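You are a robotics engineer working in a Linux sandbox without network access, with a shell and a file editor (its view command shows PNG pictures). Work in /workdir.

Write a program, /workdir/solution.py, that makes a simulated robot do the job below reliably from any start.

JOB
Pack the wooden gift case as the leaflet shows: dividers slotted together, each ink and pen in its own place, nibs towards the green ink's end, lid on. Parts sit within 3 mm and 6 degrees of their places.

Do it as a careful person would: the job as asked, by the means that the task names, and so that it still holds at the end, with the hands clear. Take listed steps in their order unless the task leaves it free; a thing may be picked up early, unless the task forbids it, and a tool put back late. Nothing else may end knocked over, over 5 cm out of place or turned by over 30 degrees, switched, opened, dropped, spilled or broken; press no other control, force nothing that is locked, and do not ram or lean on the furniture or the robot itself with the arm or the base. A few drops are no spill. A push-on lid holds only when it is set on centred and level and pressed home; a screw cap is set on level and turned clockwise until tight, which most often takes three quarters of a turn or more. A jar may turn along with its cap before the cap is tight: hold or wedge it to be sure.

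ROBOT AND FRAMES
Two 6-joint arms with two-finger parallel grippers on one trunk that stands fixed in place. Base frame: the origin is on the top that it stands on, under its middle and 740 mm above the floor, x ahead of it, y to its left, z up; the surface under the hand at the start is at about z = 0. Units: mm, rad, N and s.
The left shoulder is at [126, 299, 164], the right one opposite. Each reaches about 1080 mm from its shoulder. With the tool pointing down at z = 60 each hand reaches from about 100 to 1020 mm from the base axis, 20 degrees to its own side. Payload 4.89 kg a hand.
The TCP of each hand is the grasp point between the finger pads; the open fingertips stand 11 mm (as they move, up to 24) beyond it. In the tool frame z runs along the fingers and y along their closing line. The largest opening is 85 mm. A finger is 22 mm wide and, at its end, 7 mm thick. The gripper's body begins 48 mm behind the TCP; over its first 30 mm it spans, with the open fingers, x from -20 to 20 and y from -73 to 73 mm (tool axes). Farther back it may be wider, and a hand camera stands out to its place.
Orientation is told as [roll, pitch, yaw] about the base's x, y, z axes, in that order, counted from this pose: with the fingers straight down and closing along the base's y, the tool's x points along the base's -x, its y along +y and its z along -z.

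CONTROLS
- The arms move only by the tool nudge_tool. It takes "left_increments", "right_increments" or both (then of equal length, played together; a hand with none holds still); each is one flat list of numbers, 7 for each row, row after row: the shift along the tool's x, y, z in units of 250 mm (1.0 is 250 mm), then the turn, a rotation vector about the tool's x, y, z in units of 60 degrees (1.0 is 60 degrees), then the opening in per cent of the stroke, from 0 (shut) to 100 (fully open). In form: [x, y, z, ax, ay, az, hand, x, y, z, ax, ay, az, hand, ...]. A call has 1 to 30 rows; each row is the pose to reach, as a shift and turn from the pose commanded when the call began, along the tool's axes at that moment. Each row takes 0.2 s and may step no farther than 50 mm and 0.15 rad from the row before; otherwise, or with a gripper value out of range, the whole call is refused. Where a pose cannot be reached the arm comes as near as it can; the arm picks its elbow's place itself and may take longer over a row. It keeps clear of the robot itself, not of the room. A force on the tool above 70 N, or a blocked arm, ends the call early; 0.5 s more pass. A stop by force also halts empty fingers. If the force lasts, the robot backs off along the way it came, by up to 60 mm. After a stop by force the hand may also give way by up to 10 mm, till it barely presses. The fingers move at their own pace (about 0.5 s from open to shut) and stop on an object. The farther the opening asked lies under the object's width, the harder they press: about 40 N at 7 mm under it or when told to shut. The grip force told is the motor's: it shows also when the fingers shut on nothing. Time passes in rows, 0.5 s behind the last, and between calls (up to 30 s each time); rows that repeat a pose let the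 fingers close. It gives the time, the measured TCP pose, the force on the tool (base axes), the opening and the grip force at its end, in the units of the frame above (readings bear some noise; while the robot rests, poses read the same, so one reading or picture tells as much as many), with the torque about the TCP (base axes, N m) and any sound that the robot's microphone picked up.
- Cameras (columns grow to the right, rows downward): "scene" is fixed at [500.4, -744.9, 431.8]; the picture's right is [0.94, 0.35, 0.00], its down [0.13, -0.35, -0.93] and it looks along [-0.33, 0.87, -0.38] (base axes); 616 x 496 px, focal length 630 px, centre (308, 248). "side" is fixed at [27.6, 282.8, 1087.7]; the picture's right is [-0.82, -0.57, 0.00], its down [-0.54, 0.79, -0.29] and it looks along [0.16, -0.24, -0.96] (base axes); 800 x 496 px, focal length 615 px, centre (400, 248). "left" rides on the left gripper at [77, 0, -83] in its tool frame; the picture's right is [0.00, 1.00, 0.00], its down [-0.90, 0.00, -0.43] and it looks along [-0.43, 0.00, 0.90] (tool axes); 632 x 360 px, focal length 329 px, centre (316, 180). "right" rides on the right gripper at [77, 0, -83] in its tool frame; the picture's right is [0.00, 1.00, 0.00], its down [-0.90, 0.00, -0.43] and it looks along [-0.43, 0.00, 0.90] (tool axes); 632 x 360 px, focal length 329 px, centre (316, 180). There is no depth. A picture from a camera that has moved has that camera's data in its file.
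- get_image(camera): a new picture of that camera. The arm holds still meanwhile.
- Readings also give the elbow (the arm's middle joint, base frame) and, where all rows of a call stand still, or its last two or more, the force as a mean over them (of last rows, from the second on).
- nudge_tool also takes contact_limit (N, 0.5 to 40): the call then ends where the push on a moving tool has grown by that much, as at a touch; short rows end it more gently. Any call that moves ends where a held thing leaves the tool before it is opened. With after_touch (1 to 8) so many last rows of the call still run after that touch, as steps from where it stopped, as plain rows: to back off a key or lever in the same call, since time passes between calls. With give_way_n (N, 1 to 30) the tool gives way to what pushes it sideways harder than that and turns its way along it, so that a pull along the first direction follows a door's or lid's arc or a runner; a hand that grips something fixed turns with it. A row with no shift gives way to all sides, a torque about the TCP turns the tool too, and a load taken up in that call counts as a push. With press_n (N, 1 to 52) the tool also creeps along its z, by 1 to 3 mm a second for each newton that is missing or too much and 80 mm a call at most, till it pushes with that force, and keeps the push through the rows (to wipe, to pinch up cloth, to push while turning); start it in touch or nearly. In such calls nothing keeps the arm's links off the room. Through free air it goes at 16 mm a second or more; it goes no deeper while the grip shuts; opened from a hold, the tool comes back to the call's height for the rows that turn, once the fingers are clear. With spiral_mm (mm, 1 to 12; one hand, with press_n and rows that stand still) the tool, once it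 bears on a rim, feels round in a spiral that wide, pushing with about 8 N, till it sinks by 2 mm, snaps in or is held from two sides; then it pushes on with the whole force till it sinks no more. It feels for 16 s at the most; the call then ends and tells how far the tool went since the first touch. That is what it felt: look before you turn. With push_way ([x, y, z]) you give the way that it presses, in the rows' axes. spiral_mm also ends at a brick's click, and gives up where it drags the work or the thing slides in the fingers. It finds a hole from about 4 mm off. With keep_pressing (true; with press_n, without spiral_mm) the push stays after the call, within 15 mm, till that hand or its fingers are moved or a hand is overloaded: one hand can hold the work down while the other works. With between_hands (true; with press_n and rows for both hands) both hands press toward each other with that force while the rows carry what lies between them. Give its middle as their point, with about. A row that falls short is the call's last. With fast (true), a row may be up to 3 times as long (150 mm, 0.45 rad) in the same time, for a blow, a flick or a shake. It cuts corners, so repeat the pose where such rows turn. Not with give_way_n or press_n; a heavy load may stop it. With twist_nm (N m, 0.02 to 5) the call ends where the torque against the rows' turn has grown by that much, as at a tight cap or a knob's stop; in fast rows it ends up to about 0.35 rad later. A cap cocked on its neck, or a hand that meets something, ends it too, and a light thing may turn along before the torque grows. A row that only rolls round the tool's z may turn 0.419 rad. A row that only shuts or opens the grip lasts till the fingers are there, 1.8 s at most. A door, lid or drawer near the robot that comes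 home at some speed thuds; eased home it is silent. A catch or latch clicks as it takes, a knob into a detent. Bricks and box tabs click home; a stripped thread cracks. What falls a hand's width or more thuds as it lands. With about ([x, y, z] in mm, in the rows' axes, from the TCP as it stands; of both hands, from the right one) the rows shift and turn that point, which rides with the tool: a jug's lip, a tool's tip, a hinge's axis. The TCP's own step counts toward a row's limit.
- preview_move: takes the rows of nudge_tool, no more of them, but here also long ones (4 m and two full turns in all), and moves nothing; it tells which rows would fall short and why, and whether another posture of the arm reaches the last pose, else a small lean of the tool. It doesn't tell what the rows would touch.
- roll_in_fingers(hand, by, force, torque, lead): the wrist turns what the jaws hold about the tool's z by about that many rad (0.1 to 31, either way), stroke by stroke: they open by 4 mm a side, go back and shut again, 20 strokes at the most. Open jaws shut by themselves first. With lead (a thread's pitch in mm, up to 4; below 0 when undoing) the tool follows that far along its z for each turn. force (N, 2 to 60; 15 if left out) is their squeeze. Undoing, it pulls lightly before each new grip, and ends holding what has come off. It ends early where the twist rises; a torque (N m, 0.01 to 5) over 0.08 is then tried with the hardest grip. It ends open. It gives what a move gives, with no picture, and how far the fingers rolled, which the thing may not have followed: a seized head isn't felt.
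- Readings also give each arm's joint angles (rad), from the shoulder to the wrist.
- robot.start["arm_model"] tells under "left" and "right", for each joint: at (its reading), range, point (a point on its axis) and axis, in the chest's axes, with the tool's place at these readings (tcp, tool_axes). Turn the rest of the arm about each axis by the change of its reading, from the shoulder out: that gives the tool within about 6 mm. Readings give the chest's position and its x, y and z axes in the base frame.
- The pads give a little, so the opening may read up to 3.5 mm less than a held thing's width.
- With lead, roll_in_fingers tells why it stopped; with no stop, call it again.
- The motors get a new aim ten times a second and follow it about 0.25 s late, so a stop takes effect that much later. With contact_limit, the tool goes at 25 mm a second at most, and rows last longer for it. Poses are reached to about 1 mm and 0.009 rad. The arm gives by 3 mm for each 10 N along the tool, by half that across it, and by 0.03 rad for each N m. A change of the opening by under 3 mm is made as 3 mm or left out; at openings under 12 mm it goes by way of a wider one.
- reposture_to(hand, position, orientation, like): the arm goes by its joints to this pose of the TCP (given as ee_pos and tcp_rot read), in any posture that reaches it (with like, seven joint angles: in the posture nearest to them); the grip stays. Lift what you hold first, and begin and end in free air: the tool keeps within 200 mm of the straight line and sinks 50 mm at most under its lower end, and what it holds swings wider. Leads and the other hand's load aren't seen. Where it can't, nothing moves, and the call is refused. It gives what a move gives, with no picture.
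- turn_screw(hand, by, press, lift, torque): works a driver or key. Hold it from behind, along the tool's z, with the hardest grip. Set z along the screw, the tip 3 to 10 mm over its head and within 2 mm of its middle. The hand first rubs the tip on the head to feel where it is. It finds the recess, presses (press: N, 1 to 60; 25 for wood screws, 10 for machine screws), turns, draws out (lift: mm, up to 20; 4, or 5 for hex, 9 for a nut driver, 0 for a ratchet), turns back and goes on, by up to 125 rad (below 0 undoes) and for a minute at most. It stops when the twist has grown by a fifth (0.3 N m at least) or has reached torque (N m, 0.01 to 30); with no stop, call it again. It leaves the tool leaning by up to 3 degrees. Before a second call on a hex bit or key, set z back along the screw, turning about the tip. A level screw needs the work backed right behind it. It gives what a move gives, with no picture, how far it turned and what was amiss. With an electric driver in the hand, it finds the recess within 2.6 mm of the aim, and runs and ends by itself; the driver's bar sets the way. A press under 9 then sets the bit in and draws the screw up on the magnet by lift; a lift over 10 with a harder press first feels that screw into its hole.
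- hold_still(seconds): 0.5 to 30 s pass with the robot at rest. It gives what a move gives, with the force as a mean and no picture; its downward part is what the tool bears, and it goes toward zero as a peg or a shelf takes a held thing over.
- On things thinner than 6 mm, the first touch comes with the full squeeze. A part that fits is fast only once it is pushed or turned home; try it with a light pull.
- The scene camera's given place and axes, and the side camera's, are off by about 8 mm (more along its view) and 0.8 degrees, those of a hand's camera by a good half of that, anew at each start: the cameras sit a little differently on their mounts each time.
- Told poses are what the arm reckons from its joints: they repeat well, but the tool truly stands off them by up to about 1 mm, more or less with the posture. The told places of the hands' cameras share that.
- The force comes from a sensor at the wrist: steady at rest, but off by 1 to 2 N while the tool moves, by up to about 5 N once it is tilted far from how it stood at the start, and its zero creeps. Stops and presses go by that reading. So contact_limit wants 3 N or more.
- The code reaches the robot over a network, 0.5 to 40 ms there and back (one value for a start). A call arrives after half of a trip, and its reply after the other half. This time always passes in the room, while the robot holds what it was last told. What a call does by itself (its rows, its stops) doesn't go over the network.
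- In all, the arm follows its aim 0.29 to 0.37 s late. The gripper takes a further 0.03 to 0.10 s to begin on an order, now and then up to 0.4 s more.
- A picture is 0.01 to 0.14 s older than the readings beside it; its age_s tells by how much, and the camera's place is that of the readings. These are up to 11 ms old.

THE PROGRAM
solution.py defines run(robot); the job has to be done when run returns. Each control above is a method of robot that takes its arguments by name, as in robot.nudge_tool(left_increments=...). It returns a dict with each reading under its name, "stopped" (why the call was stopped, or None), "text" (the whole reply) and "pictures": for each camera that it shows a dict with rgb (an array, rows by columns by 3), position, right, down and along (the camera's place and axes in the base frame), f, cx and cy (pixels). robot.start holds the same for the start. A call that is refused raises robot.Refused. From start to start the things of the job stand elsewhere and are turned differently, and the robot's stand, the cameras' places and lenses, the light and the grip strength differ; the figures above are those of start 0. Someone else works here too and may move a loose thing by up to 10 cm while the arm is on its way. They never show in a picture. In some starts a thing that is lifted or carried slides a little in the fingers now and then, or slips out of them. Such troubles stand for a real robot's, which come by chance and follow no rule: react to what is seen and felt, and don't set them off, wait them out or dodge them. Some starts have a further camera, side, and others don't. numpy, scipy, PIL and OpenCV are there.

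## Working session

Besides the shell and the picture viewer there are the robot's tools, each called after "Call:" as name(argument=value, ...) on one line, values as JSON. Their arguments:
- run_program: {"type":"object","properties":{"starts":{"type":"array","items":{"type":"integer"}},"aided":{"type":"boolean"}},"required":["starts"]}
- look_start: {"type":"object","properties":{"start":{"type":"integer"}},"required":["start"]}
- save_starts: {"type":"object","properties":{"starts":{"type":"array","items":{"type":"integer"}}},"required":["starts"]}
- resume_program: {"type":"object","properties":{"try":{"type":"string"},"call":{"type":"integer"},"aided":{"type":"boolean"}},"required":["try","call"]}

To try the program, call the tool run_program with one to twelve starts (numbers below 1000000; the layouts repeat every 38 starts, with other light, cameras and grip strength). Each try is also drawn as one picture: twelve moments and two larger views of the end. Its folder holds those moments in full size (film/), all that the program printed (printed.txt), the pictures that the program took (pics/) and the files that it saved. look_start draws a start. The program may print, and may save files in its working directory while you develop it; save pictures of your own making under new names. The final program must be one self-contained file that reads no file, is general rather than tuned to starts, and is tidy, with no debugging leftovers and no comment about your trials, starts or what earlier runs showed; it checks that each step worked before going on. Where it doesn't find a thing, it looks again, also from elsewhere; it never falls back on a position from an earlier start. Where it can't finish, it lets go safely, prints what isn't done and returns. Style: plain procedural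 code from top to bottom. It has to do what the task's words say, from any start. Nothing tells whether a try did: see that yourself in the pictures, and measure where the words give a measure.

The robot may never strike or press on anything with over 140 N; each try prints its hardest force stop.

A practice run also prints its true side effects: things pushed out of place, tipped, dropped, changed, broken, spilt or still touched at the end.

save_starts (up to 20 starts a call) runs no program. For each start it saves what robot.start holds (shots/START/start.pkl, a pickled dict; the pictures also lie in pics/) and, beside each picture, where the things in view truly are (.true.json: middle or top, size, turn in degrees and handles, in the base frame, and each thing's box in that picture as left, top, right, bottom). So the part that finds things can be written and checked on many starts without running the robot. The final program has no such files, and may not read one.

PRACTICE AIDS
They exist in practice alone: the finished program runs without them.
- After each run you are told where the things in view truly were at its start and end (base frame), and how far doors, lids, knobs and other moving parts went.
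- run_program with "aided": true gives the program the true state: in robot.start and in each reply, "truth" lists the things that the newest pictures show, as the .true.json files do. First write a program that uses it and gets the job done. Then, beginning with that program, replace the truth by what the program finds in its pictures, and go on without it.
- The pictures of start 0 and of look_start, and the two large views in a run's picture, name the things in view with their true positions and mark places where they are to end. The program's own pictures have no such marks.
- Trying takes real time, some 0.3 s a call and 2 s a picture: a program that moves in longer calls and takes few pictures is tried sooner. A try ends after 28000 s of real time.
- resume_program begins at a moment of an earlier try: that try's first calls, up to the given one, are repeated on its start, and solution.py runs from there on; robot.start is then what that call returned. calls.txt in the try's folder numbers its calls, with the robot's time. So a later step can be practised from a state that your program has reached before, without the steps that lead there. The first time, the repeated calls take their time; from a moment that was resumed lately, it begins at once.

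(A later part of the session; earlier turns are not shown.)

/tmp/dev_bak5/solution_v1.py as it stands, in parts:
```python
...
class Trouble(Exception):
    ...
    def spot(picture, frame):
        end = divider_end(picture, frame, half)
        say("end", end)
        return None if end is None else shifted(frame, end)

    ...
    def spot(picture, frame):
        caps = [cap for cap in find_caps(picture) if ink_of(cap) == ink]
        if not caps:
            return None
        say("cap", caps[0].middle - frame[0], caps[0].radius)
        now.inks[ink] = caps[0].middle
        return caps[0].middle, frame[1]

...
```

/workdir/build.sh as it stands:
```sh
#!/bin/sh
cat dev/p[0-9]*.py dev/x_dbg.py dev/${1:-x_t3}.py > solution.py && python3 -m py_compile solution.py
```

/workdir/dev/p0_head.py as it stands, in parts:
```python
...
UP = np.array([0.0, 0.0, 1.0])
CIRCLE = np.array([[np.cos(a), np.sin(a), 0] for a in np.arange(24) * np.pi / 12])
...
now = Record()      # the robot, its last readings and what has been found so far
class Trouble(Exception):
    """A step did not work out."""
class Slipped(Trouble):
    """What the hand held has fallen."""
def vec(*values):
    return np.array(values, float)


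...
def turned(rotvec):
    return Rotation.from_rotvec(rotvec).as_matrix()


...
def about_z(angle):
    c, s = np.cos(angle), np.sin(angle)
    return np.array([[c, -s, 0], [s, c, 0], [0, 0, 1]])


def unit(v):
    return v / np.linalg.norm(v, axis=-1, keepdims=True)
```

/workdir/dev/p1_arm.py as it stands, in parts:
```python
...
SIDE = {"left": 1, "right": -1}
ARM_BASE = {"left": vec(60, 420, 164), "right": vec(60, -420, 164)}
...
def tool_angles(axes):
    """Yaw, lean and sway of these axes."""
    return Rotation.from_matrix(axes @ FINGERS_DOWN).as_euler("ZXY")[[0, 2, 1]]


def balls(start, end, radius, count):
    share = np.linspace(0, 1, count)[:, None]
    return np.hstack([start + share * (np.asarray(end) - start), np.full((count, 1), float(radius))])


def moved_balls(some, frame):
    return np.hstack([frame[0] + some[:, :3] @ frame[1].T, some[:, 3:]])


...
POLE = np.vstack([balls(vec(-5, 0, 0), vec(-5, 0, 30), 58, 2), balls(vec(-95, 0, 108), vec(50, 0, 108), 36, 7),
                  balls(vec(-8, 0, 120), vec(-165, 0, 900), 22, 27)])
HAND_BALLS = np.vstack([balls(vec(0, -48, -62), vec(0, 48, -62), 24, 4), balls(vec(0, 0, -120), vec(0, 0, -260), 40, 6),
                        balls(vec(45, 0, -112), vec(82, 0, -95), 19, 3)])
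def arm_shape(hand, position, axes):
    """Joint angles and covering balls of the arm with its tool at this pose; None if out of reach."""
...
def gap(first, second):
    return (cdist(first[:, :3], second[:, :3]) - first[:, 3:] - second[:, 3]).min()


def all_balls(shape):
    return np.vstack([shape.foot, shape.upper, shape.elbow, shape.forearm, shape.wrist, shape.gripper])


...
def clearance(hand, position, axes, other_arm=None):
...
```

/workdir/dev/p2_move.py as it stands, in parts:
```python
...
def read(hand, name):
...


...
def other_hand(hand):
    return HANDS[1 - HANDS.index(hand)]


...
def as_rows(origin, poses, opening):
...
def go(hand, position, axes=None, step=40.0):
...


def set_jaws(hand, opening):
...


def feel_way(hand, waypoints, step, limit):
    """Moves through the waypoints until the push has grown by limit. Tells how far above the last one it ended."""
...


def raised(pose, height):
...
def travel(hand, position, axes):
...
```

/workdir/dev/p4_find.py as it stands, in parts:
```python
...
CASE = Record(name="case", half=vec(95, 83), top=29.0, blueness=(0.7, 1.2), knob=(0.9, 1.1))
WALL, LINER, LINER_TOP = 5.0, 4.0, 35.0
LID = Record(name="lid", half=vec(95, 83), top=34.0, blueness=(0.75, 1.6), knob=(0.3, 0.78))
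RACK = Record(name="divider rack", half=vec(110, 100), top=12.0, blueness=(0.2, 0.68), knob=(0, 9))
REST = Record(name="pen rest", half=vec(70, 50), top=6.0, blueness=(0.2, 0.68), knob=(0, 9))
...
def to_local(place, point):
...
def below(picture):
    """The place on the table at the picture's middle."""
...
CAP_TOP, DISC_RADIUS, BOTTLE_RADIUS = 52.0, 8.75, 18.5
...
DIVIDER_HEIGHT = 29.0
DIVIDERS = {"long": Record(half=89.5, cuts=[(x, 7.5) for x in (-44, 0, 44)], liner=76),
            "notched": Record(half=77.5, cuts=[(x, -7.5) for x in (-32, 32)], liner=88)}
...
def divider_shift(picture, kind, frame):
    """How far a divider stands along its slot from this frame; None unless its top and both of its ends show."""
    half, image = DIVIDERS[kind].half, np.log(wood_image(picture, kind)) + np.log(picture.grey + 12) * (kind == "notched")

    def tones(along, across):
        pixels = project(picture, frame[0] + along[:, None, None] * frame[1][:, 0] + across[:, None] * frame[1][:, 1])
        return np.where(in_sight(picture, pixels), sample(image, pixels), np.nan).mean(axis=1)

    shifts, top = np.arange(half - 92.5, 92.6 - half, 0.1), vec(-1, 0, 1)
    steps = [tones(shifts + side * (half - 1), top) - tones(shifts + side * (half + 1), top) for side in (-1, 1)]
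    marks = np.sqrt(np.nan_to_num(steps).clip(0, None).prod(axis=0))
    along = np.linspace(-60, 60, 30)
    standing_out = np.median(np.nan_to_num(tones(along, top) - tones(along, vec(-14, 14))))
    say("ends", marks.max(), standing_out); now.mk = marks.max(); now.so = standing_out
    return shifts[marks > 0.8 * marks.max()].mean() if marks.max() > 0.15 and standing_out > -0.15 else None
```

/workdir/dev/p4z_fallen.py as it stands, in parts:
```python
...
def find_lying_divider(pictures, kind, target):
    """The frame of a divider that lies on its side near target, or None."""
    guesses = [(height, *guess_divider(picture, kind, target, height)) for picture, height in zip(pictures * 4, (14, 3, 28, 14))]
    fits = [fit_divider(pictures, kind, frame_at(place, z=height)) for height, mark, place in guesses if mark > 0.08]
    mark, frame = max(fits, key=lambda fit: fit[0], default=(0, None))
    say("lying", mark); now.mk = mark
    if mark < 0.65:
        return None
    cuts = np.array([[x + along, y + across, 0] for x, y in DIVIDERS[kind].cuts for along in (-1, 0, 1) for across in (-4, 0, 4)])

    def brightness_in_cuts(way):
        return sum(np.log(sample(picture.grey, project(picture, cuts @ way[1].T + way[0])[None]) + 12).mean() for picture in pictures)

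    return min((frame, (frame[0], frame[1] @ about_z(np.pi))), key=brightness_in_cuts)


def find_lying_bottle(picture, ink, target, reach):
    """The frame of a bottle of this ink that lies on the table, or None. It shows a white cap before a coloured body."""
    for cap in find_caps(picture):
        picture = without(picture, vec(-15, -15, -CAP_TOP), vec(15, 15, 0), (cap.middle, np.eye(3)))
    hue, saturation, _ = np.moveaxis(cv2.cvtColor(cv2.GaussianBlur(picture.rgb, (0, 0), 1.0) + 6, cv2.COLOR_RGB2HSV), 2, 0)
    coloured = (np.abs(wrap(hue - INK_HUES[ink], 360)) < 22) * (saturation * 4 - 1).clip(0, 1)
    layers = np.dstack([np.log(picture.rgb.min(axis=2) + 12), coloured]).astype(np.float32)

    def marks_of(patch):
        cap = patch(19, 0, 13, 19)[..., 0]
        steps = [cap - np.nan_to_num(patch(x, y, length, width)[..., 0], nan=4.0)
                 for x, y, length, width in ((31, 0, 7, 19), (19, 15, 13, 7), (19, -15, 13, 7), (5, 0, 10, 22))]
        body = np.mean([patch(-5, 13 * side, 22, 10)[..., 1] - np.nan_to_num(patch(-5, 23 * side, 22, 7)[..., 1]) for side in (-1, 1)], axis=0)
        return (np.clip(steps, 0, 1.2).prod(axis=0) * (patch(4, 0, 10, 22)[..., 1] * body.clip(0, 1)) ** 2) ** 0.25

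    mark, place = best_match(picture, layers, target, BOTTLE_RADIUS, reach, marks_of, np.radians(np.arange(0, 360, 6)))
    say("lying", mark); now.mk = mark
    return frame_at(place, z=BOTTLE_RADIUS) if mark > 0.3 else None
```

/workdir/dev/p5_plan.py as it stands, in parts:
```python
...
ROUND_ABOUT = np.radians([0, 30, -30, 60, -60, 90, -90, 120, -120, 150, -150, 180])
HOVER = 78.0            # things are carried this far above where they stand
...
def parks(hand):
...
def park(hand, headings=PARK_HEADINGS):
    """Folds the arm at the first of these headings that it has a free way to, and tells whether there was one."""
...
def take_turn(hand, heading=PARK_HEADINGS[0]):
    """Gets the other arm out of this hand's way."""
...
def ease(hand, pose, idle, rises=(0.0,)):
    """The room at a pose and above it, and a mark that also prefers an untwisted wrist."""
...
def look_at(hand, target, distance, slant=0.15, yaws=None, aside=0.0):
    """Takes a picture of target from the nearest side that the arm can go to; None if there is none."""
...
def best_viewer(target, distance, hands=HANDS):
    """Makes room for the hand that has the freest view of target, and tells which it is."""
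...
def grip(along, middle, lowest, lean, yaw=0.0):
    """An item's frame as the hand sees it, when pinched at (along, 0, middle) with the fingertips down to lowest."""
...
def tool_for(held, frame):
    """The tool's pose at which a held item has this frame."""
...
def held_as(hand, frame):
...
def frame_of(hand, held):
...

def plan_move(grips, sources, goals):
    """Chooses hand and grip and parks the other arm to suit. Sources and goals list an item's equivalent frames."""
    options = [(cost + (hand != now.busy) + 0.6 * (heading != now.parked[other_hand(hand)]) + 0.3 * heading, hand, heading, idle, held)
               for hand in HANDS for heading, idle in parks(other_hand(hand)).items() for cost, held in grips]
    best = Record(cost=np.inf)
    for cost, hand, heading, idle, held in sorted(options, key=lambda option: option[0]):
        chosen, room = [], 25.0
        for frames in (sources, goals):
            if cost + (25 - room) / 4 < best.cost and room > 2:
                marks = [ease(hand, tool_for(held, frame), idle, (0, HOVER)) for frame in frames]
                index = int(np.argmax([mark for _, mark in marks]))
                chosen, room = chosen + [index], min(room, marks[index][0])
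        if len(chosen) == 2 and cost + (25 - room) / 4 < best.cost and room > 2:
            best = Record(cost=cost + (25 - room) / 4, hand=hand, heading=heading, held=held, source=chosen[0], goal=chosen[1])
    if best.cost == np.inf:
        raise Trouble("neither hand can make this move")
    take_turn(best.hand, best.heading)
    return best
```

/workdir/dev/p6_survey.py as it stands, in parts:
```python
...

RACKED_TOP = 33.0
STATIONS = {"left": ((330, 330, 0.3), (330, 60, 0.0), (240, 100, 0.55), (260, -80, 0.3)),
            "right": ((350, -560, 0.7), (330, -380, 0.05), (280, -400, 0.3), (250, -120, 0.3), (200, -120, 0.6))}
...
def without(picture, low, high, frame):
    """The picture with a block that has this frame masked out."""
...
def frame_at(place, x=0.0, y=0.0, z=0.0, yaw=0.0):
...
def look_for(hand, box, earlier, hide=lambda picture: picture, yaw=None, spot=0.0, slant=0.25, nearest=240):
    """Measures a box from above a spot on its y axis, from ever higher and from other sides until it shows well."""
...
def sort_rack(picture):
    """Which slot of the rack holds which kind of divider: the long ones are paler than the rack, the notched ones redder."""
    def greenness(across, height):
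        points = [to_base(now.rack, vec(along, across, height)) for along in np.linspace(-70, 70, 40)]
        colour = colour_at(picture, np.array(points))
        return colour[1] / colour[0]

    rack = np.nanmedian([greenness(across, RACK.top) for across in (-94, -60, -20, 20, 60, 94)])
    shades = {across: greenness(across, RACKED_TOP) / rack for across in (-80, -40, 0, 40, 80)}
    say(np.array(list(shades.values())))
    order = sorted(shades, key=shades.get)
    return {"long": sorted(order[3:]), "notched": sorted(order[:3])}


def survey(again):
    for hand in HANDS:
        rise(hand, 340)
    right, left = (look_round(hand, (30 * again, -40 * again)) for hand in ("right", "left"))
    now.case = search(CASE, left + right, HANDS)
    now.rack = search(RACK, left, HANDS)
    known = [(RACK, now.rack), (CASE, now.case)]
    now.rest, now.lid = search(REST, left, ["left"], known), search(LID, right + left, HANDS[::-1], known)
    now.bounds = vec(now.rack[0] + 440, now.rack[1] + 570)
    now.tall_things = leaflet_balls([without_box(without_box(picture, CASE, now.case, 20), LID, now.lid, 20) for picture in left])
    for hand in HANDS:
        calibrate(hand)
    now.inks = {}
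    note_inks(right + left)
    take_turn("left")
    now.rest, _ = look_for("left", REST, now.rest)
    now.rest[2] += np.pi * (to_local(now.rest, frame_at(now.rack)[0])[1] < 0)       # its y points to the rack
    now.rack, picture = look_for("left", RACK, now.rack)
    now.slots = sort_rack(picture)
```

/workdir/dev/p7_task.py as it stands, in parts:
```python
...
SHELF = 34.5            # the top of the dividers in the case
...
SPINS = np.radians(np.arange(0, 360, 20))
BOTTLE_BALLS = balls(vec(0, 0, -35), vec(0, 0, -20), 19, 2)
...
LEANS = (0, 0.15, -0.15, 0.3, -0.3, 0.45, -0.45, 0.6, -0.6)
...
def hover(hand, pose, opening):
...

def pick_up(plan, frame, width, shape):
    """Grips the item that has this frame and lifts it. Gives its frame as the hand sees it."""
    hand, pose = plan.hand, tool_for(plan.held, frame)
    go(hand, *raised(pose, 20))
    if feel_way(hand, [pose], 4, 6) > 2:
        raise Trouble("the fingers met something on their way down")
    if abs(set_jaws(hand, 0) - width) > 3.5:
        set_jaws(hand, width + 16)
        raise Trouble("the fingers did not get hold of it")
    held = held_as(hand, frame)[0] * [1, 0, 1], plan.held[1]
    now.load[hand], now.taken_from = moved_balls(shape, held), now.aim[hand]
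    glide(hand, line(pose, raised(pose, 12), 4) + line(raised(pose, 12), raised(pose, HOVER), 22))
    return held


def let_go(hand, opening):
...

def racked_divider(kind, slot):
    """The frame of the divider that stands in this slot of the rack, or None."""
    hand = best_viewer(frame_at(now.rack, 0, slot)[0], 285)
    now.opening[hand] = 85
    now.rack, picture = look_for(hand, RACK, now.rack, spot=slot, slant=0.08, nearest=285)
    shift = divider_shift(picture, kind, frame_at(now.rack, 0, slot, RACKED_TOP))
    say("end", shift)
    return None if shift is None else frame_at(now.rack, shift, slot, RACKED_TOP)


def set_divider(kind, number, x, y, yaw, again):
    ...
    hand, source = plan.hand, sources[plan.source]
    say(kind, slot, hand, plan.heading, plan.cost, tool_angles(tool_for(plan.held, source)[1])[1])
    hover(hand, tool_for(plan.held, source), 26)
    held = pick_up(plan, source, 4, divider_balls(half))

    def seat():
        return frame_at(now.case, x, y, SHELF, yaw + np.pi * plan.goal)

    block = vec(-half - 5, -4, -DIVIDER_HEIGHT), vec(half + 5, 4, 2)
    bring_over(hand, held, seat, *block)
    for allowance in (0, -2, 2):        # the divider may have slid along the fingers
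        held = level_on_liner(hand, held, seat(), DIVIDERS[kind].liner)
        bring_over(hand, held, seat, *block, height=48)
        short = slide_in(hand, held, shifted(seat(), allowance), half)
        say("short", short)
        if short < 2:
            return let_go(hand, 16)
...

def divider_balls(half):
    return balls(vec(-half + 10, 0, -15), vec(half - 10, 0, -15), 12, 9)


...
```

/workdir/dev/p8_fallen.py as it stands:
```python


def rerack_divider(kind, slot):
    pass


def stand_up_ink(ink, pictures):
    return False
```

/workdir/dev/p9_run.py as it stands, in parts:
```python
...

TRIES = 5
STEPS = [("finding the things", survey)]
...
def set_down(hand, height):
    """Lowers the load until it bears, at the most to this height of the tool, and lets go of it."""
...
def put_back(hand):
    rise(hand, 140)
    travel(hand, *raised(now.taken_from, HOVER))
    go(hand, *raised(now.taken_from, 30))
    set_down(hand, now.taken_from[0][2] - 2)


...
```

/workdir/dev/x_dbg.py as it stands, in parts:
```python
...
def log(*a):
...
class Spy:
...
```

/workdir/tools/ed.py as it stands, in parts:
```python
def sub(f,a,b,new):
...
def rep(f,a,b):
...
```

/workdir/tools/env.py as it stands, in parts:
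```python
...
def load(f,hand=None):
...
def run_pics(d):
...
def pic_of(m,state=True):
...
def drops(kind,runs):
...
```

```bash
cd /workdir
python3 - <<'E'
exec(open('/workdir/tools/ed.py').read())
# planning split
sub('p5_plan.py','def plan_move',None,'''def choose_move(grips, sources, goals, hands=HANDS):
    """The best hand and grip, and where the other arm is to park. Sources and goals list an item's equivalent frames."""
    options = [(cost + (hand != now.busy) + 0.6 * (heading != now.parked[other_hand(hand)]) + 0.3 * heading, hand, heading, idle, held)
               for hand in hands for heading, idle in parks(other_hand(hand)).items() for cost, held in grips]
    best = Record(cost=np.inf)
    for cost, hand, heading, idle, held in sorted(options, key=lambda option: option[0]):
        chosen, room = [], 25.0
        for frames in (sources, goals):
            if cost + (25 - room) / 4 < best.cost and room > 2:
                marks = [ease(hand, tool_for(held, frame), idle, (0, HOVER)) for frame in frames]
                index = int(np.argmax([mark for _, mark in marks]))
                chosen, room = chosen + [index], min(room, marks[index][0])
        if len(chosen) == 2 and cost + (25 - room) / 4 < best.cost and room > 2:
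            best = Record(cost=cost + (25 - room) / 4, hand=hand, heading=heading, held=held, source=chosen[0], goal=chosen[1])
    return best


def plan_move(grips, sources, goals):
    """Chooses hand and grip for a move and gets the other arm out of the way."""
    plan = choose_move(grips, sources, goals)
    if plan.cost == np.inf:
        raise Trouble("neither hand can make this move")
    take_turn(plan.hand, plan.heading)
    return plan
''')
rep('p6_survey.py',"    now.slots = sort_rack(picture)","    now.slots, now.racked = sort_rack(picture), set(SLOTS)")
rep('p6_survey.py',"for across in (-80, -40, 0, 40, 80)}","for across in SLOTS}")
rep('p6_survey.py',"RACKED_TOP = 33.0\n","RACKED_TOP, SLOTS = 33.0, (-80, -40, 0, 40, 80)\n")
rep('p7_task.py',"def pick_up(plan, frame, width, shape):","def pick_up(plan, frame, width, shape, slack=2.0):")
rep('p7_task.py',"if feel_way(hand, [pose], 4, 6) > 2:","if feel_way(hand, [pose], 4, 6) > slack:")
sub('p7_task.py','def racked_divider','    block = vec(-half - 5','''def take_racked_divider(kind, slot, grips, seats):
    """Takes the divider that stands in this slot of the rack. Gives the plan for seating it, and its frame in the hand."""
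    hand = best_viewer(frame_at(now.rack, 0, slot)[0], 285)
    now.opening[hand] = 85
    now.rack, picture = look_for(hand, RACK, now.rack, spot=slot, slant=0.08, nearest=285)
    shift = divider_shift(picture, kind, frame_at(now.rack, 0, slot, RACKED_TOP))
    say("end", shift)
    if shift is None:
        raise Trouble("it does not stand in its slot of the rack")
    sources = [frame_at(now.rack, shift, slot, RACKED_TOP, turn) for turn in (0, np.pi)]
    plan = plan_move(grips, sources, seats)
    say(kind, slot, plan.hand, plan.heading, plan.cost, tool_angles(plan.held[1].T)[1])
    hover(plan.hand, tool_for(plan.held, sources[plan.source]), 26)
    return plan, pick_up(plan, sources[plan.source], 4, divider_balls(kind))


def set_divider(kind, number, x, y, yaw, again):
    half, slot = DIVIDERS[kind].half, now.slots[kind][number]
    now.racked.discard(slot)
    grips = [(10 * abs(lean), grip(72 - half, -9, -19, lean)) for lean in LEANS]
    seats = [frame_at(now.case, x, y, SHELF, yaw + turn) for turn in (0, np.pi)]
    plan, held = again and take_fallen_divider(kind, slot, grips, seats) or take_racked_divider(kind, slot, grips, seats)
    hand = plan.hand

    def seat():
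        return frame_at(now.case, x, y, SHELF, yaw + np.pi * plan.goal)

''')
rep('p7_task.py','''def divider_balls(half):
    return balls(vec(-half + 10, 0, -15), vec(half - 10, 0, -15), 12, 9)
''','''def divider_balls(kind):
    return balls(vec(10 - DIVIDERS[kind].half, 0, -15), vec(DIVIDERS[kind].half - 10, 0, -15), 12, 9)
''')
rep('p4z_fallen.py','''    """The frame of a bottle of this ink that lies on the table, or None. It shows a white cap before a coloured body."""''','''    """The mark and frame of what looks most like a lying bottle of this ink: a white cap before a coloured body."""''')
rep('p4z_fallen.py','''    say("lying", mark); now.mk = mark
    return frame_at(place, z=BOTTLE_RADIUS) if mark > 0.3 else None
''','''    say("lying", mark, place)
    return mark, frame_at(place, z=BOTTLE_RADIUS)
''')
rep('p4z_fallen.py','''    mark, frame = max(fits, key=lambda fit: fit[0], default=(0, None))
    say("lying", mark); now.mk = mark
''','''    mark, frame = max((fit for fit in fits if fit[1][1][2, 2] > 0.4), key=lambda fit: fit[0], default=(0, None))
    say("lying", mark)
''')
rep('p4_find.py','''    say("ends", marks.max(), standing_out); now.mk = marks.max(); now.so = standing_out
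''','''    say("ends", float(marks.max()), float(standing_out))
''')
open('/workdir/dev/p8_fallen.py','w').write('''

# ---------------------------------------------------------------- taking up what has fallen over
# One hand pinches the lying thing from above and passes it to the other, which takes it as it is to stand.

MEETINGS = [(vec(x, y, 250), spin) for spin in (0, 0.4, -0.4, 0.8, -0.8) for x in (330, 270, 390) for y in (0, 80, -80)]


def ground(points):
    """How high the things that are known to stand on the table reach at these points."""
    blocks = [(now.case, (0, 0), CASE.half, LINER_TOP), (now.lid, (0, 0), LID.half, LID.top),
              (now.rack, (0, 0), RACK.half, RACK.top), (now.rest, (0, 0), REST.half, REST.top)]
    blocks += [(now.rack, (0, slot), (92, 3), RACKED_TOP) for slot in now.racked]
    blocks += [(now.rest, (48 * side, 0), (5, 50), 28) for side in (-1, 1)]
    blocks += [(now.rest, (0, 22 * side), (110, 6), 28) for side in (-1, 1)]
    blocks += [(vec(0, 0, 0), place[:2], BOTTLE_RADIUS, CAP_TOP) for place in now.inks.values()]
    blocks += [(vec(0, 0, 0), place[:2], 70, 200) for place in (*ARM_BASE.values(), POLE[0])]
    return np.max([top * np.all(np.abs(to_local(place, points)[:, :2] - middle) < half, axis=1)
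                   for place, middle, half, top in blocks], axis=0)


def fingers_fit(frame, size, along):
    """Whether the fingers have room on both sides of a lying thing; size is half its length, width and height."""
    spots = np.array([[along + x, side * (size[1] + out), 6 * (out > 14) - size[2] / 2]
                      for x in (-12, -4, 4, 12) for side in (-1, 1) for out in (2, 6, 10, 14, 17, 21)])
    spots = frame[0] + spots @ frame[1].T
    return np.all(ground(spots) < spots[:, 2] + 3)


def heading_of(frame):
    return np.arctan2(frame[1][1, 0], frame[1][0, 0])


def way_clear(frame, size, alongs):
    """The shortest level shift that takes a lying thing, without lifting it, to where it lies flat and the fingers fit."""
    underside = frame[0] + (np.mgrid[-1:1:31j, -0.8:0.8:6j, -1:-1:1j].reshape(3, -1).T * size) @ frame[1].T
    shifts = []
    for way in CIRCLE:
        run = 0
        for shift in np.arange(4, 130, 4)[:, None] * way:
            under = ground(underside + shift)
            flat = np.append((frame[0] + shift)[:2], under.max() + size[2]), about_z(heading_of(frame))
            free = np.mean(under == under.max()) > 0.6 and any(fingers_fit(flat, size, along) for along in alongs)
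            run = run + 1 if free else 0
            if np.any(under > underside[:, 2] + 5):
                break
            if run == 3:
                shifts.append(shift)
                break
    if not shifts:
        raise Trouble("it lies where the fingers have no room")
    return min(shifts, key=np.linalg.norm)


def pull_clear(frame, size, alongs):
    """Presses the shut fingertips on a lying thing and draws it away from its neighbours."""
    shift, top = way_clear(frame, size, alongs), (frame[0] + size[2] * UP, about_z(heading_of(frame)))
    say("pull", shift)
    plan = plan_move([(0, grip(0, 0, 0, 0, yaw)) for yaw in (0, np.pi)], [top], [(top[0] + shift, top[1])])
    pose = tool_for(plan.held, top)
    hover(plan.hand, pose, 0)
    go(plan.hand, *raised(pose, 25))
    feel_way(plan.hand, [raised(pose, -14)], 1.5, 5)
    position, axes = now.aim[plan.hand]
    say("pressing", position - pose[0], read(plan.hand, "force"))
    feel_way(plan.hand, [(position + shift - 0.7 * UP, axes)], 4, 15)
    let_go(plan.hand, 0)


def backed(pose):
    return pose[0] - 120 * pose[1][:, 2], pose[1]


def meeting_poses(giver, given, taken):
    """Poses at which both hands hold one thing, each leaning in from its own side; given and taken are their grips."""
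    hands = giver, other_hand(giver)
    down, apart = unit(given[1][2] + taken[1][2]), unit(given[1][2] - taken[1][2])
    options = []
    for point, spin in MEETINGS:
        way = about_z(spin) @ vec(0, -SIDE[giver], 0)
        frame = point, np.column_stack([-UP, way, np.cross(way, UP)]) @ np.array([down, apart, np.cross(down, apart)])
        poses = tool_for(given, frame), tool_for(taken, frame)
        shapes = [arm_shape(hand, *pose) for hand, pose in zip(hands, poses)]
        if None not in shapes:
            room = min(clearance(hand, *stop, all_balls(other)[:-len(HAND_BALLS)])
                       for hand, pose, other in zip(hands, poses, shapes[::-1]) for stop in (pose, backed(pose)))
            options.append((min(room, 25), poses))
    room, poses = max(options, key=lambda option: option[0], default=(0, None))
    say("meeting", room)
    if room < 3:
        raise Trouble("the hands cannot meet")
    return poses


def hand_over(giver, given, taken, width, shape):
    """Passes a thing to the other hand, where it is this wide. Gives its frame as that hand then sees it."""
    taker = other_hand(giver)
    giving, taking = meeting_poses(giver, given, taken)
    take_turn(taker)
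    now.opening[taker] = width + 22
    travel(taker, *backed(taking))
    travel(giver, *giving)
    taking = tool_for(taken, frame_of(giver, given))
    go(taker, taking[0] - 40 * taking[1][:, 2], taking[1], step=20)
    if feel_way(taker, [taking], 4, 8) > 2 or abs(set_jaws(taker, 0) - width) > 3.5:
        set_jaws(taker, width + 22)
        go(taker, *backed(taking), step=20)
        park(taker)
        raise Trouble(f"the {taker} hand could not take it over")
    held = held_as(taker, frame_of(giver, given))[0] * [1, 0, 1], taken[1]
    now.load[giver], now.load[taker] = None, moved_balls(shape, held)
    set_jaws(giver, read(giver, "gripper_width") + 16)
    go(giver, *backed(giving), step=15)
    return held


def take_lying(frame, size, holds, grips, goals, width, shape):
    """Takes up a lying thing so that it can go to one of the goals. Gives the plan for that and its frame in the hand.
    Each hold is a place along it to pinch, with the frame that it has for standing, seen from its lying frame."""
    options = [(choose_move([(0, grip(along, 0, -7 - size[2] / 2, 0, yaw)) for yaw in (0, np.pi)], [frame], [frame], [giver]),
                choose_move(grips, goals, goals, [other_hand(giver)]), standing)
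               for giver in HANDS for along, standing in holds if fingers_fit(frame, size, along)]
    if not options:
        pull_clear(frame, size, [along for along, _ in holds])
        raise Trouble("it had to be pulled clear of its neighbours")
    first, second, standing = min(options, key=lambda option: option[0].cost + option[1].cost)
    if first.cost + second.cost == np.inf:
        raise Trouble("it lies out of reach")
    say("take", first.hand, first.cost, second.cost)
    take_turn(first.hand, first.heading)
    hover(first.hand, tool_for(first.held, frame), 2 * size[1] + 12)
    position, axes = pick_up(first, frame, 2 * size[1], moved_balls(shape, standing), slack=7)
    held = hand_over(first.hand, (position + axes @ standing[0], axes @ standing[1]), second.held, width, shape)
    now.taken_from = tool_for(held, goals[second.goal])
    take_turn(second.hand, second.heading)
    return second, held


def take_fallen_divider(kind, slot, grips, seats):
    """Looks for a divider that lies on its side and takes it up; None if none is seen."""
    target = (frame_at(now.rack, 0, slot)[0] if now.lost_at is None else now.lost_at) * [1, 1, 0] + RACK.top * UP
    hand, half = best_viewer(target, 280), DIVIDERS[kind].half
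    now.opening[hand], yaw = 85, tool_angles(now.aim[hand][1])[0]
    pictures = [look_at(hand, target, 280, slant, yaw + turn + ROUND_ABOUT) for turn, slant in ((0, 0.05), (1.5, 0.4), (-1.5, 0.4))]
    pictures = [picture for picture in pictures if picture is not None]
    for other in now.racked:
        pictures = [without(picture, vec(-92, -3, RACK.top), vec(92, 3, RACKED_TOP + 1), frame_at(now.rack, 0, other))
                    for picture in pictures]
    frame = find_lying_divider(pictures, kind, target)
    if frame is None:
        return None
    roll = np.arcsin(frame[1][2, 1])
    say("lies", frame[0], np.degrees(heading_of(frame)), frame[1][2], [(k["centre"], k["yaw"], k["tilt"]) for k in now.robot.last if kind in k["name"] and k["tilt"] > 3])
    now.lost_at, frame = frame[0], (frame[0], frame[1] @ turned([-roll * (abs(roll) < 0.2), 0, 0]))
    holds = [(end * (half - 12), (vec(0, DIVIDER_HEIGHT / 2, 0), np.array([[end, 0, 0], [0, 0, 1], [0, -end, 0]]))) for end in (-1, 1)]
    plan, held = take_lying(frame, vec(half, DIVIDER_HEIGHT / 2, 2), holds, grips, seats, 4, divider_balls(kind))
    now.taken_from, now.lost_at = tool_for(held, frame_at(now.rack, 0, slot, RACKED_TOP, np.pi * (frame_of(plan.hand, held)[1][:, 0] @ about_z(now.rack[2])[:, 0] < 0))), None
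    return plan, held


def stand_up_ink(ink, pictures):
    """Looks for this bottle lying on the table and stands it on a free spot. Tells whether it was found."""
    sightings = sorted((find_lying_bottle(picture, ink, below(picture), 300) for picture in pictures), key=lambda found: -found[0])
    for mark, frame in sightings[:2]:
        picture = look_at(best_viewer(frame[0], 220), frame[0], 220, 0) if mark > 0.3 else None
        mark, frame = (0, None) if picture is None else find_lying_bottle(picture, ink, frame[0], 90)
        if mark > 0.5:
            break
    else:
        return False
    now.lost_at, _ = frame[0], now.inks.pop(ink, None)
    say("lies", frame[0], np.degrees(heading_of(frame)), [(k["centre"], k["yaw"], k["tilt"]) for k in now.robot.last if ink + " ink" in k["name"]])
    spots = sorted((vec(x, y, CAP_TOP) for x in range(200, 480, 20) for y in range(-300, 200, 20)),
                   key=lambda spot: np.hypot(spot[0] - 340, spot[1] + 60))
    spots = [spot for spot in spots if not ground(spot + np.vstack([25 * CIRCLE, 50 * CIRCLE])).any()][:30:3]
    goals = [(spot, about_z(spin)) for spot in spots for spin in SPINS[::3]]
    holds = [(-11, (vec(CAP_TOP / 2, 0, 0), np.array([[0, 0, 1], [0, -1, 0], [1, 0, 0]])))]
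    plan, _ = take_lying(frame, vec(CAP_TOP / 2, BOTTLE_RADIUS, BOTTLE_RADIUS), holds, [(0, grip(0, -5, -11, 0))], goals, 21.5, BOTTLE_BALLS)
    put_back(plan.hand)
    now.inks[ink], now.lost_at = goals[plan.goal][0], None
    return True
''')
rep('p9_run.py','TRIES = 5','TRIES = 7')
rep('p9_run.py','set_down(hand, now.taken_from[0][2] - 2)','set_down(hand, now.taken_from[0][2] - 6)')
E
cat > /tmp/tm.py <<'E'
exec(open('/workdir/tools/env.py').read())
import time
def say(*a): print('   ',*a)
# offline: can both hands seat the dividers, and do meetings exist
now.busy='left'; now.parked=dict.fromkeys(HANDS)
M=run_pics('/workdir/runs/023_start20'); pic_of(M[-1]); now.load=dict.fromkeys(HANDS)
for giver in HANDS:
  for kind in DIVIDERS:
    half=DIVIDERS[kind].half
    for end in (-1,1):
        st=(vec(0,14.5,0),np.array([[end,0,0],[0,0,1],[0,-end,0]]))
        for yaw in (0,np.pi):
            P,R=grip(end*(half-12),0,-8,0,yaw); given=(P+R@st[0],R@st[1]); out=[]
            for lean in (0,0.45,-0.45):
                def say(*a): out.append(round(a[1]))
                try:
                    ps=meeting_poses(giver,given,grip(72-half,-9,-19,lean)); out.append(round(gap(*[moved_balls(HAND_BALLS,p) for p in ps])))
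                except Trouble as t: out.append('X')
            print(giver,kind,end,round(yaw),np.linalg.det(st[1]),out)
  st=(vec(26,0,0),np.array([[0,0,1],[0,-1,0],[1,0,0]]))
  for yaw in (0,np.pi):
    P,R=grip(-11,0,-16,0,yaw); given=(P+R@st[0],R@st[1]); out=[]
    def say(*a): out.append(round(a[1]))
    try:
        ps=meeting_poses(giver,given,grip(0,-5,-11,0)); out.append(round(gap(*[moved_balls(HAND_BALLS,p) for p in ps])))
    except Trouble as t: out.append('X')
    print(giver,'bottle',round(yaw),np.linalg.det(st[1]),out)
E
python3 /tmp/tm.py
```

```text
left long -1 0 1.0 [25, 57, 25, 25, 25, 89]
left long -1 3 1.0 [25, 57, 25, 25, 25, 68]
left long 1 0 1.0 [25, 57, 25, 25, 25, 68]
left long 1 3 1.0 [25, 57, 25, 25, 25, 89]
left notched -1 0 1.0 [25, 36, 25, 8, 25, 66]
left notched -1 3 1.0 [25, 36, 25, 8, 25, 60]
left notched 1 0 1.0 [25, 36, 25, 8, 25, 60]
left notched 1 3 1.0 [25, 36, 25, 8, 25, 66]
left bottle 0 1.0 [25, 84]
left bottle 3 1.0 [25, 65]
right long -1 0 1.0 [25, 57, 25, 25, 25, 89]
right long -1 3 1.0 [25, 57, 25, 25, 25, 68]
right long 1 0 1.0 [25, 57, 25, 25, 25, 68]
right long 1 3 1.0 [25, 57, 25, 25, 25, 89]
right notched -1 0 1.0 [25, 36, 25, 8, 25, 66]
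right notched -1 3 1.0 [25, 36, 25, 8, 25, 60]
right notched 1 0 1.0 [25, 36, 25, 8, 25, 60]
right notched 1 3 1.0 [25, 36, 25, 8, 25, 66]
right bottle 0 1.0 [25, 84]
right bottle 3 1.0 [25, 65]
```

```bash
cd /workdir && cat > dev/x_d.py <<'E'
_pick=pick_up; _carry=carry_out
rng=np.random.default_rng(); DROP=[]
def pick_up(plan,frame,width,shape,slack=2.0):
    held=_pick(plan,frame,width,shape,slack); hand=plan.hand; P,R=now.aim[hand]
    if not DROP or slack>2: return held
    DROP.clear(); now.load[hand]=None
    if width>10:
        d=unit(np.append(now.case[:2]-P[:2],0)); poses=[(P+d*35*k,R) for k in (1,2,3)]
        rows=as_rows((P,R),poses[:1],0)+as_rows((P,R),poses[1:],width+20); now.reading=now.robot.nudge_tool(**{hand+'_increments':rows}); now.aim[hand]=poses[-1]
    else:
        go(hand,P+R[:,1]*rng.choice([-1,1])*rng.uniform(3,9)-UP*rng.uniform(0,20),R@turned(rng.normal(0,0.03,3)))
    set_jaws(hand,width+20); now.lost_at=now.aim[hand][0]
    raise Slipped('DROPPED on purpose')
def carry_out(name,*a):
    DROP[:]=[1]*('divider' in name or 'ink' in name); ok=_carry(name,*a); say('DONE' if ok else 'TROUBLE FAILED',name); return True
STEPS[:]=STEPS[:6]+STEPS[8:12]
_run=run
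def run(robot):
    _run(Spy(robot)); say('END')
E
./build.sh x_d
```

```text
(no output)
```

Call:
run_program(starts=[11,15], aided=true)

```text
start 11: the program ran to its end; ended at 1425 s after 869 calls; force stops 0; side effects: none; picture: runs/025_start11/film.png
truly, at the start (base frame, mm): wooden gift case middle [329.0, -15.0, 18.0], turned -165.0 degrees; long divider middle [365.0, 200.0, 19.0], turned -90.0 degrees; long divider middle [405.0, 200.0, 19.0], turned -90.0 degrees; notched divider middle [245.0, 200.0, 19.0], turned -90.0 degrees; notched divider middle [285.0, 200.0, 19.0], turned -90.0 degrees; notched divider middle [325.0, 200.0, 19.0], turned -90.0 degrees; small red ink bottle middle [188.0, -175.0, 26.0], turned 16.0 degrees; small orange ink bottle middle [280.0, -177.0, 26.0], turned -110.0 degrees; small yellow ink bottle middle [482.0, -100.0, 26.0], turned 99.0 degrees; small green ink bottle middle [347.0, -214.0, 26.0], turned 91.0 degrees; small teal ink bottle middle [440.0, -287.0, 26.0], turned 59.0 degrees; small blue ink bottle middle [306.0, -463.0, 26.0], turned 98.0 degrees; small purple ink bottle middle [122.0, 2.0, 26.0], turned 83.0 degrees; small pink ink bottle middle [131.0, -288.0, 26.0], turned 160.0 degrees; blue gift pen middle [466.0, 255.0, 23.0], turned -92.0 degrees; red gift pen middle [512.0, 240.0, 23.0], turned -90.0 degrees
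truly, at the end (base frame, mm): wooden gift case middle [329.0, -15.0, 18.0], turned -165.0 degrees; long divider middle [366.0, 200.0, 14.0], turned -92.0 degrees; long divider middle [418.0, 202.0, 27.0], turned -90.0 degrees; notched divider middle [262.0, 201.0, 14.0], turned -92.0 degrees; notched divider middle [297.0, 199.0, 14.0], turned -95.0 degrees; notched divider middle [328.0, 200.0, 19.0], turned -90.0 degrees; small red ink bottle middle [251.0, 21.0, 31.0], turned 34.0 degrees; small orange ink bottle middle [295.0, 32.0, 31.0], turned -53.0 degrees; small yellow ink bottle middle [336.0, 43.0, 31.0], turned -30.0 degrees; small green ink bottle middle [379.0, 54.0, 31.0], turned 21.0 degrees; small teal ink bottle middle [440.0, -287.0, 26.0], turned 59.0 degrees; small blue ink bottle middle [306.0, -463.0, 26.0], turned 98.0 degrees; small purple ink bottle middle [122.0, 2.0, 26.0], turned 83.0 degrees; small pink ink bottle middle [131.0, -288.0, 26.0], turned 160.0 degrees; blue gift pen middle [466.0, 255.0, 23.0], turned -92.0 degrees; red gift pen middle [512.0, 240.0, 23.0], turned -90.0 degrees
long divider 1: DROPPED on purpose
long divider 1: it does not stand in its slot of the rack
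long divider 1: it does not stand in its slot of the rack
long divider 1: it does not stand in its slot of the rack
long divider 1: it does not stand in its slot of the rack
long divider 1: it does not stand in its slot of the rack
long divider 1: it does not stand in its slot of the rack
long divider 2: DROPPED on purpose
long divider 2: it does not stand in its slot of the rack
long divider 2: it had to be pulled clear of its neighbours
long divider 2: it had to be pulled clear of its neighbours
long divider 2: the right arm was stopped on its way (out of reach)
long divider 2: the right arm was stopped on its way (out of reach)
long divider 2: the right arm was stopped on its way (out of reach)
notched divider 1: it does not stand in its slot of the rack
notched divider 1: it does not stand in its slot of the rack
notched divider 1: it does not stand in its slot of the rack
notched divider 1: it does not stand in its slot of the rack
notched divider 1: it does not stand in its slot of the rack
notched divider 1: it does not stand in its slot of the rack
notched divider 1: it does not stand in its slot of the rack
notched divider 2: DROPPED on purpose
notched divider 2: the fingers met something on their way down
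notched divider 2: the fingers met something on their way down
notched divider 2: the fingers met something on their way down
notched divider 2: the fingers met something on their way down
notched divider 2: the fingers met something on their way down
notched divider 2: the fingers met something on their way down
notched divider 3: DROPPED on purpose
notched divider 3: it does not stand in its slot of the rack
notched divider 3: the fingers met something on their way down
notched divider 3: the fingers met something on their way down
notched divider 3: the fingers met something on their way down
notched divider 3: the fingers met something on their way down
notched divider 3: the fingers met something on their way down
red ink: DROPPED on purpose
orange ink: DROPPED on purpose
yellow ink: DROPPED on purpose
green ink: DROPPED on purpose
The case is packed and closed.

start 15: the program ran to its end; ended at 1560 s after 971 calls; force stops 0; side effects: none; picture: runs/025_start15/film.png
truly, at the start (base frame, mm): wooden gift case middle [199.0, 75.0, 18.0], turned -57.0 degrees; long divider middle [365.0, 300.0, 19.0], turned -90.0 degrees; long divider middle [405.0, 300.0, 19.0], turned -90.0 degrees; notched divider middle [245.0, 300.0, 19.0], turned -90.0 degrees; notched divider middle [285.0, 300.0, 19.0], turned -90.0 degrees; notched divider middle [325.0, 300.0, 19.0], turned -90.0 degrees; small red ink bottle middle [357.0, -262.0, 26.0], turned 53.0 degrees; small orange ink bottle middle [498.0, -400.0, 26.0], turned 113.0 degrees; small yellow ink bottle middle [487.0, -27.0, 26.0], turned 174.0 degrees; small green ink bottle middle [428.0, 31.0, 26.0], turned -83.0 degrees; small teal ink bottle middle [275.0, -127.0, 26.0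], turned -39.0 degrees; small blue ink bottle middle [143.0, -260.0, 26.0], turned 158.0 degrees; small purple ink bottle middle [223.0, -297.0, 26.0], turned 25.0 degrees; small pink ink bottle middle [493.0, 47.0, 26.0], turned 73.0 degrees; blue gift pen middle [469.0, 359.0, 23.0], turned -88.0 degrees; red gift pen middle [512.0, 340.0, 23.0], turned -90.0 degrees
truly, at the end (base frame, mm): wooden gift case middle [199.0, 75.0, 18.0], turned -57.0 degrees; long divider middle [393.0, 297.0, 14.0], turned -92.0 degrees; long divider middle [422.0, 302.0, 14.0], turned -92.0 degrees; notched divider middle [242.0, 300.0, 19.0], turned -90.0 degrees; notched divider middle [261.0, 305.0, 14.0], turned -90.0 degrees; notched divider middle [317.0, 303.0, 27.0], turned -88.0 degrees; small red ink bottle middle [189.0, -9.0, 31.0], turned 43.0 degrees; small orange ink bottle middle [166.0, 28.0, 31.0], turned -52.0 degrees; small yellow ink bottle middle [141.0, 65.0, 31.0], turned 97.0 degrees; small green ink bottle middle [117.0, 101.0, 31.0], turned -118.0 degrees; small teal ink bottle middle [275.0, -127.0, 26.0], turned -39.0 degrees; small blue ink bottle middle [143.0, -260.0, 26.0], turned 158.0 degrees; small purple ink bottle middle [223.0, -297.0, 26.0], turned 25.0 degrees; small pink ink bottle middle [493.0, 47.0, 26.0], turned 73.0 degrees; blue gift pen middle [469.0, 359.0, 23.0], turned -88.0 degrees; red gift pen middle [512.0, 340.0, 23.0], turned -90.0 degrees
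long divider 1: DROPPED on purpose
long divider 1: the right arm was stopped on its way (out of reach)
long divider 1: the right arm was stopped on its way (out of reach)
long divider 1: the right arm was stopped on its way (out of reach)
long divider 1: the right arm was stopped on its way (out of reach)
long divider 1: the right arm was stopped on its way (out of reach)
long divider 1: the right arm was stopped on its way (out of reach)
long divider 2: DROPPED on purpose
long divider 2: the fingers met something on their way down
long divider 2: the fingers met something on their way down
long divider 2: the fingers met something on their way down
long divider 2: the fingers did not get hold of it
long divider 2: the fingers met something on their way down
long divider 2: the fingers met something on their way down
notched divider 1: DROPPED on purpose
notched divider 1: it does not stand in its slot of the rack
notched divider 1: it does not stand in its slot of the rack
notched divider 1: it does not stand in its slot of the rack
notched divider 1: it does not stand in its slot of the rack
notched divider 1: it does not stand in its slot of the rack
notched divider 1: it does not stand in its slot of the rack
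notched divider 2: DROPPED on purpose
notched divider 2: neither hand can make this move
notched divider 2: it does not stand in its slot of the rack
notched divider 2: it does not stand in its slot of the rack
notched divider 2: it does not stand in its slot of the rack
notched divider 2: it does not stand in its slot of the rack
notched divider 2: it does not stand in its slot of the rack
notched divider 3: it does not stand in its slot of the rack
notched divider 3: the fingers met something on their way down
notched divider 3: it does not stand in its slot of the rack
notched divider 3: it does not stand in its slot of the rack
notched divider 3: the fingers met something on their way down
notched divider 3: it does not stand in its slot of the rack
notched divider 3: it does not stand in its slot of the rack
red ink: it slipped out of the fingers
red ink: DROPPED on purpose
orange ink: it is not where it was seen before
orange ink: DROPPED on purpose
yellow ink: DROPPED on purpose
green ink: DROPPED on purpose
The case is packed and closed.
```

```bash
cd /workdir
grep -vE "STEP|PREVIEW" runs/025_start11/log.txt | cut -c1-260 | awk '!/ends|end None/' | head -75
```

```text
[91 104s] [1.19 1.16 0.82 0.83 0.83]
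[91 104s] DONE finding the things
[94 106s] end 0.2
[94 106s] long -80 left 1.2 0.36 0.0
[102 120s] TROUBLE long divider 1 DROPPED on purpose
[113 134s] lying 0.35
[116 142s] TROUBLE long divider 1 it does not stand in its slot of the rack
[126 154s] lying 0.44
[129 161s] TROUBLE long divider 1 it does not stand in its slot of the rack
[140 179s] lying 0.41
[143 186s] TROUBLE long divider 1 it does not stand in its slot of the rack
[153 198s] lying 0.42
[156 205s] TROUBLE long divider 1 it does not stand in its slot of the rack
[166 216s] lying 0.44
[169 224s] TROUBLE long divider 1 it does not stand in its slot of the rack
[179 236s] lying 0.48
[182 244s] TROUBLE long divider 1 it does not stand in its slot of the rack
[182 244s] TROUBLE FAILED long divider 1
[185 245s] end 0.0
[185 245s] long -40 left 1.2 0.36 0.0
[194 263s] TROUBLE long divider 2 DROPPED on purpose
[205 276s] lying 0.56
[208 284s] TROUBLE long divider 2 it does not stand in its slot of the rack
[218 296s] lying 0.89
[218 296s] lies [344.26 200.17  14.14] 86.93 [0.   0.04 1.  ] [([344.0, 200.0, 14.0], -93.0, 90)]
[218 296s] pull [24.  0.  0.]
[222 310s] pressing [ 0.05 -0.01 -0.45] [-0.8 -0.8  1.8]
  SLID #223 long divider [ 1.6 15.8 -4. ] tilt 73 z 39 w 0.0
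  SLID #225 long divider [ -5.4 -65.9  68.5] tilt 0 z 117 w 0.0
[225 316s] TROUBLE long divider 2 it had to be pulled clear of its neighbours
[237 335s] lying 0.81
[237 335s] lies [351.4  200.25  13.99] 88.65 [0.   0.04 1.  ] [([351.0, 200.0, 14.0], -91.0, 90)]
[237 335s] pull [20.  0.  0.]
[241 351s] pressing [-0.02 -0.   -0.5 ] [-1.2 -0.4  0.5]
  SLID #242 long divider [-0.1  7.6  0. ] tilt 90 z 39 w 0.0
  SLID #244 long divider [ -3.2 -54.7  64.2] tilt 0 z 117 w 0.0
[244 357s] TROUBLE long divider 2 it had to be pulled clear of its neighbours
[256 376s] lying 0.77
[256 376s] lies [363.78 199.99  14.02] 88.75 [0.   0.03 1.  ] [([363.0, 200.0, 14.0], -91.0, 90)]
[256 376s] take left 1.6 1.75
[262 393s] meeting 25
REACH 271 out of reach, approached as far as the arm can: row 4 (row 4: joint 6 at its end (1 is at the shoulder); short by 5.0 mm and 0.0 rad) right joints allow a turn about the tool's z of: [0.0, -6.109] che
[271 412s] TROUBLE long divider 2 the right arm was stopped on its way (out of reach)
[291 449s] lying 0.84
[291 449s] lies [364.33 201.26  14.2 ] 88.74 [-0.01 -0.02  1.  ] [([364.0, 200.0, 14.0], -91.0, 90)]
[291 449s] take left 3.05 0.36
[299 470s] meeting 25
REACH 309 out of reach, approached as far as the arm can: row 4 (row 4: joint 6 at its end (1 is at the shoulder); short by 5.0 mm and 0.0 rad) right joints allow a turn about the tool's z of: [0.0, -6.109] che
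[309 491s] TROUBLE long divider 2 the right arm was stopped on its way (out of reach)
[329 528s] lying 0.88
[329 528s] lies [364.69 200.67  14.2 ] 88.42 [ 0. -0.  1.] [([365.0, 200.0, 14.0], -92.0, 90)]
[329 528s] take left 2.87 0.36
[337 550s] meeting 25
REACH 347 out of reach, approached as far as the arm can: row 5 (row 5: joint 6 at its end (1 is at the shoulder); short by 18.0 mm and 0.0 rad) right joints allow a turn about the tool's z of: [0.0, -6.109] ch
[347 570s] TROUBLE long divider 2 the right arm was stopped on its way (out of reach)
[347 570s] TROUBLE FAILED long divider 2
[362 605s] TROUBLE notched divider 1 it does not stand in its slot of the rack
[372 619s] lying 0.34
[375 628s] TROUBLE notched divider 1 it does not stand in its slot of the rack
[385 640s] lying 0.5
[388 649s] TROUBLE notched divider 1 it does not stand in its slot of the rack
[398 661s] lying 0.36
[401 669s] TROUBLE notched divider 1 it does not stand in its slot of the rack
[412 687s] lying 0.37
[415 695s] TROUBLE notched divider 1 it does not stand in its slot of the rack
[424 704s] lying 0.33
[427 713s] TROUBLE notched divider 1 it does not stand in its slot of the rack
[436 724s] lying 0.51
[439 731s] TROUBLE notched divider 1 it does not stand in its slot of the rack
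[439 731s] TROUBLE FAILED notched divider 1
[442 733s] end -0.05
[444 738s] notched 40 left 0.5 1.75 0.0
[452 753s] TROUBLE notched divider 2 DROPPED on purpose
[463 767s] lying 0.78
[463 767s] lies [295.7  198.42  14.59] -94.8 [-0.01  0.01  1.  ] [([295.0, 199.0, 14.0], -95.0, 90)]
```

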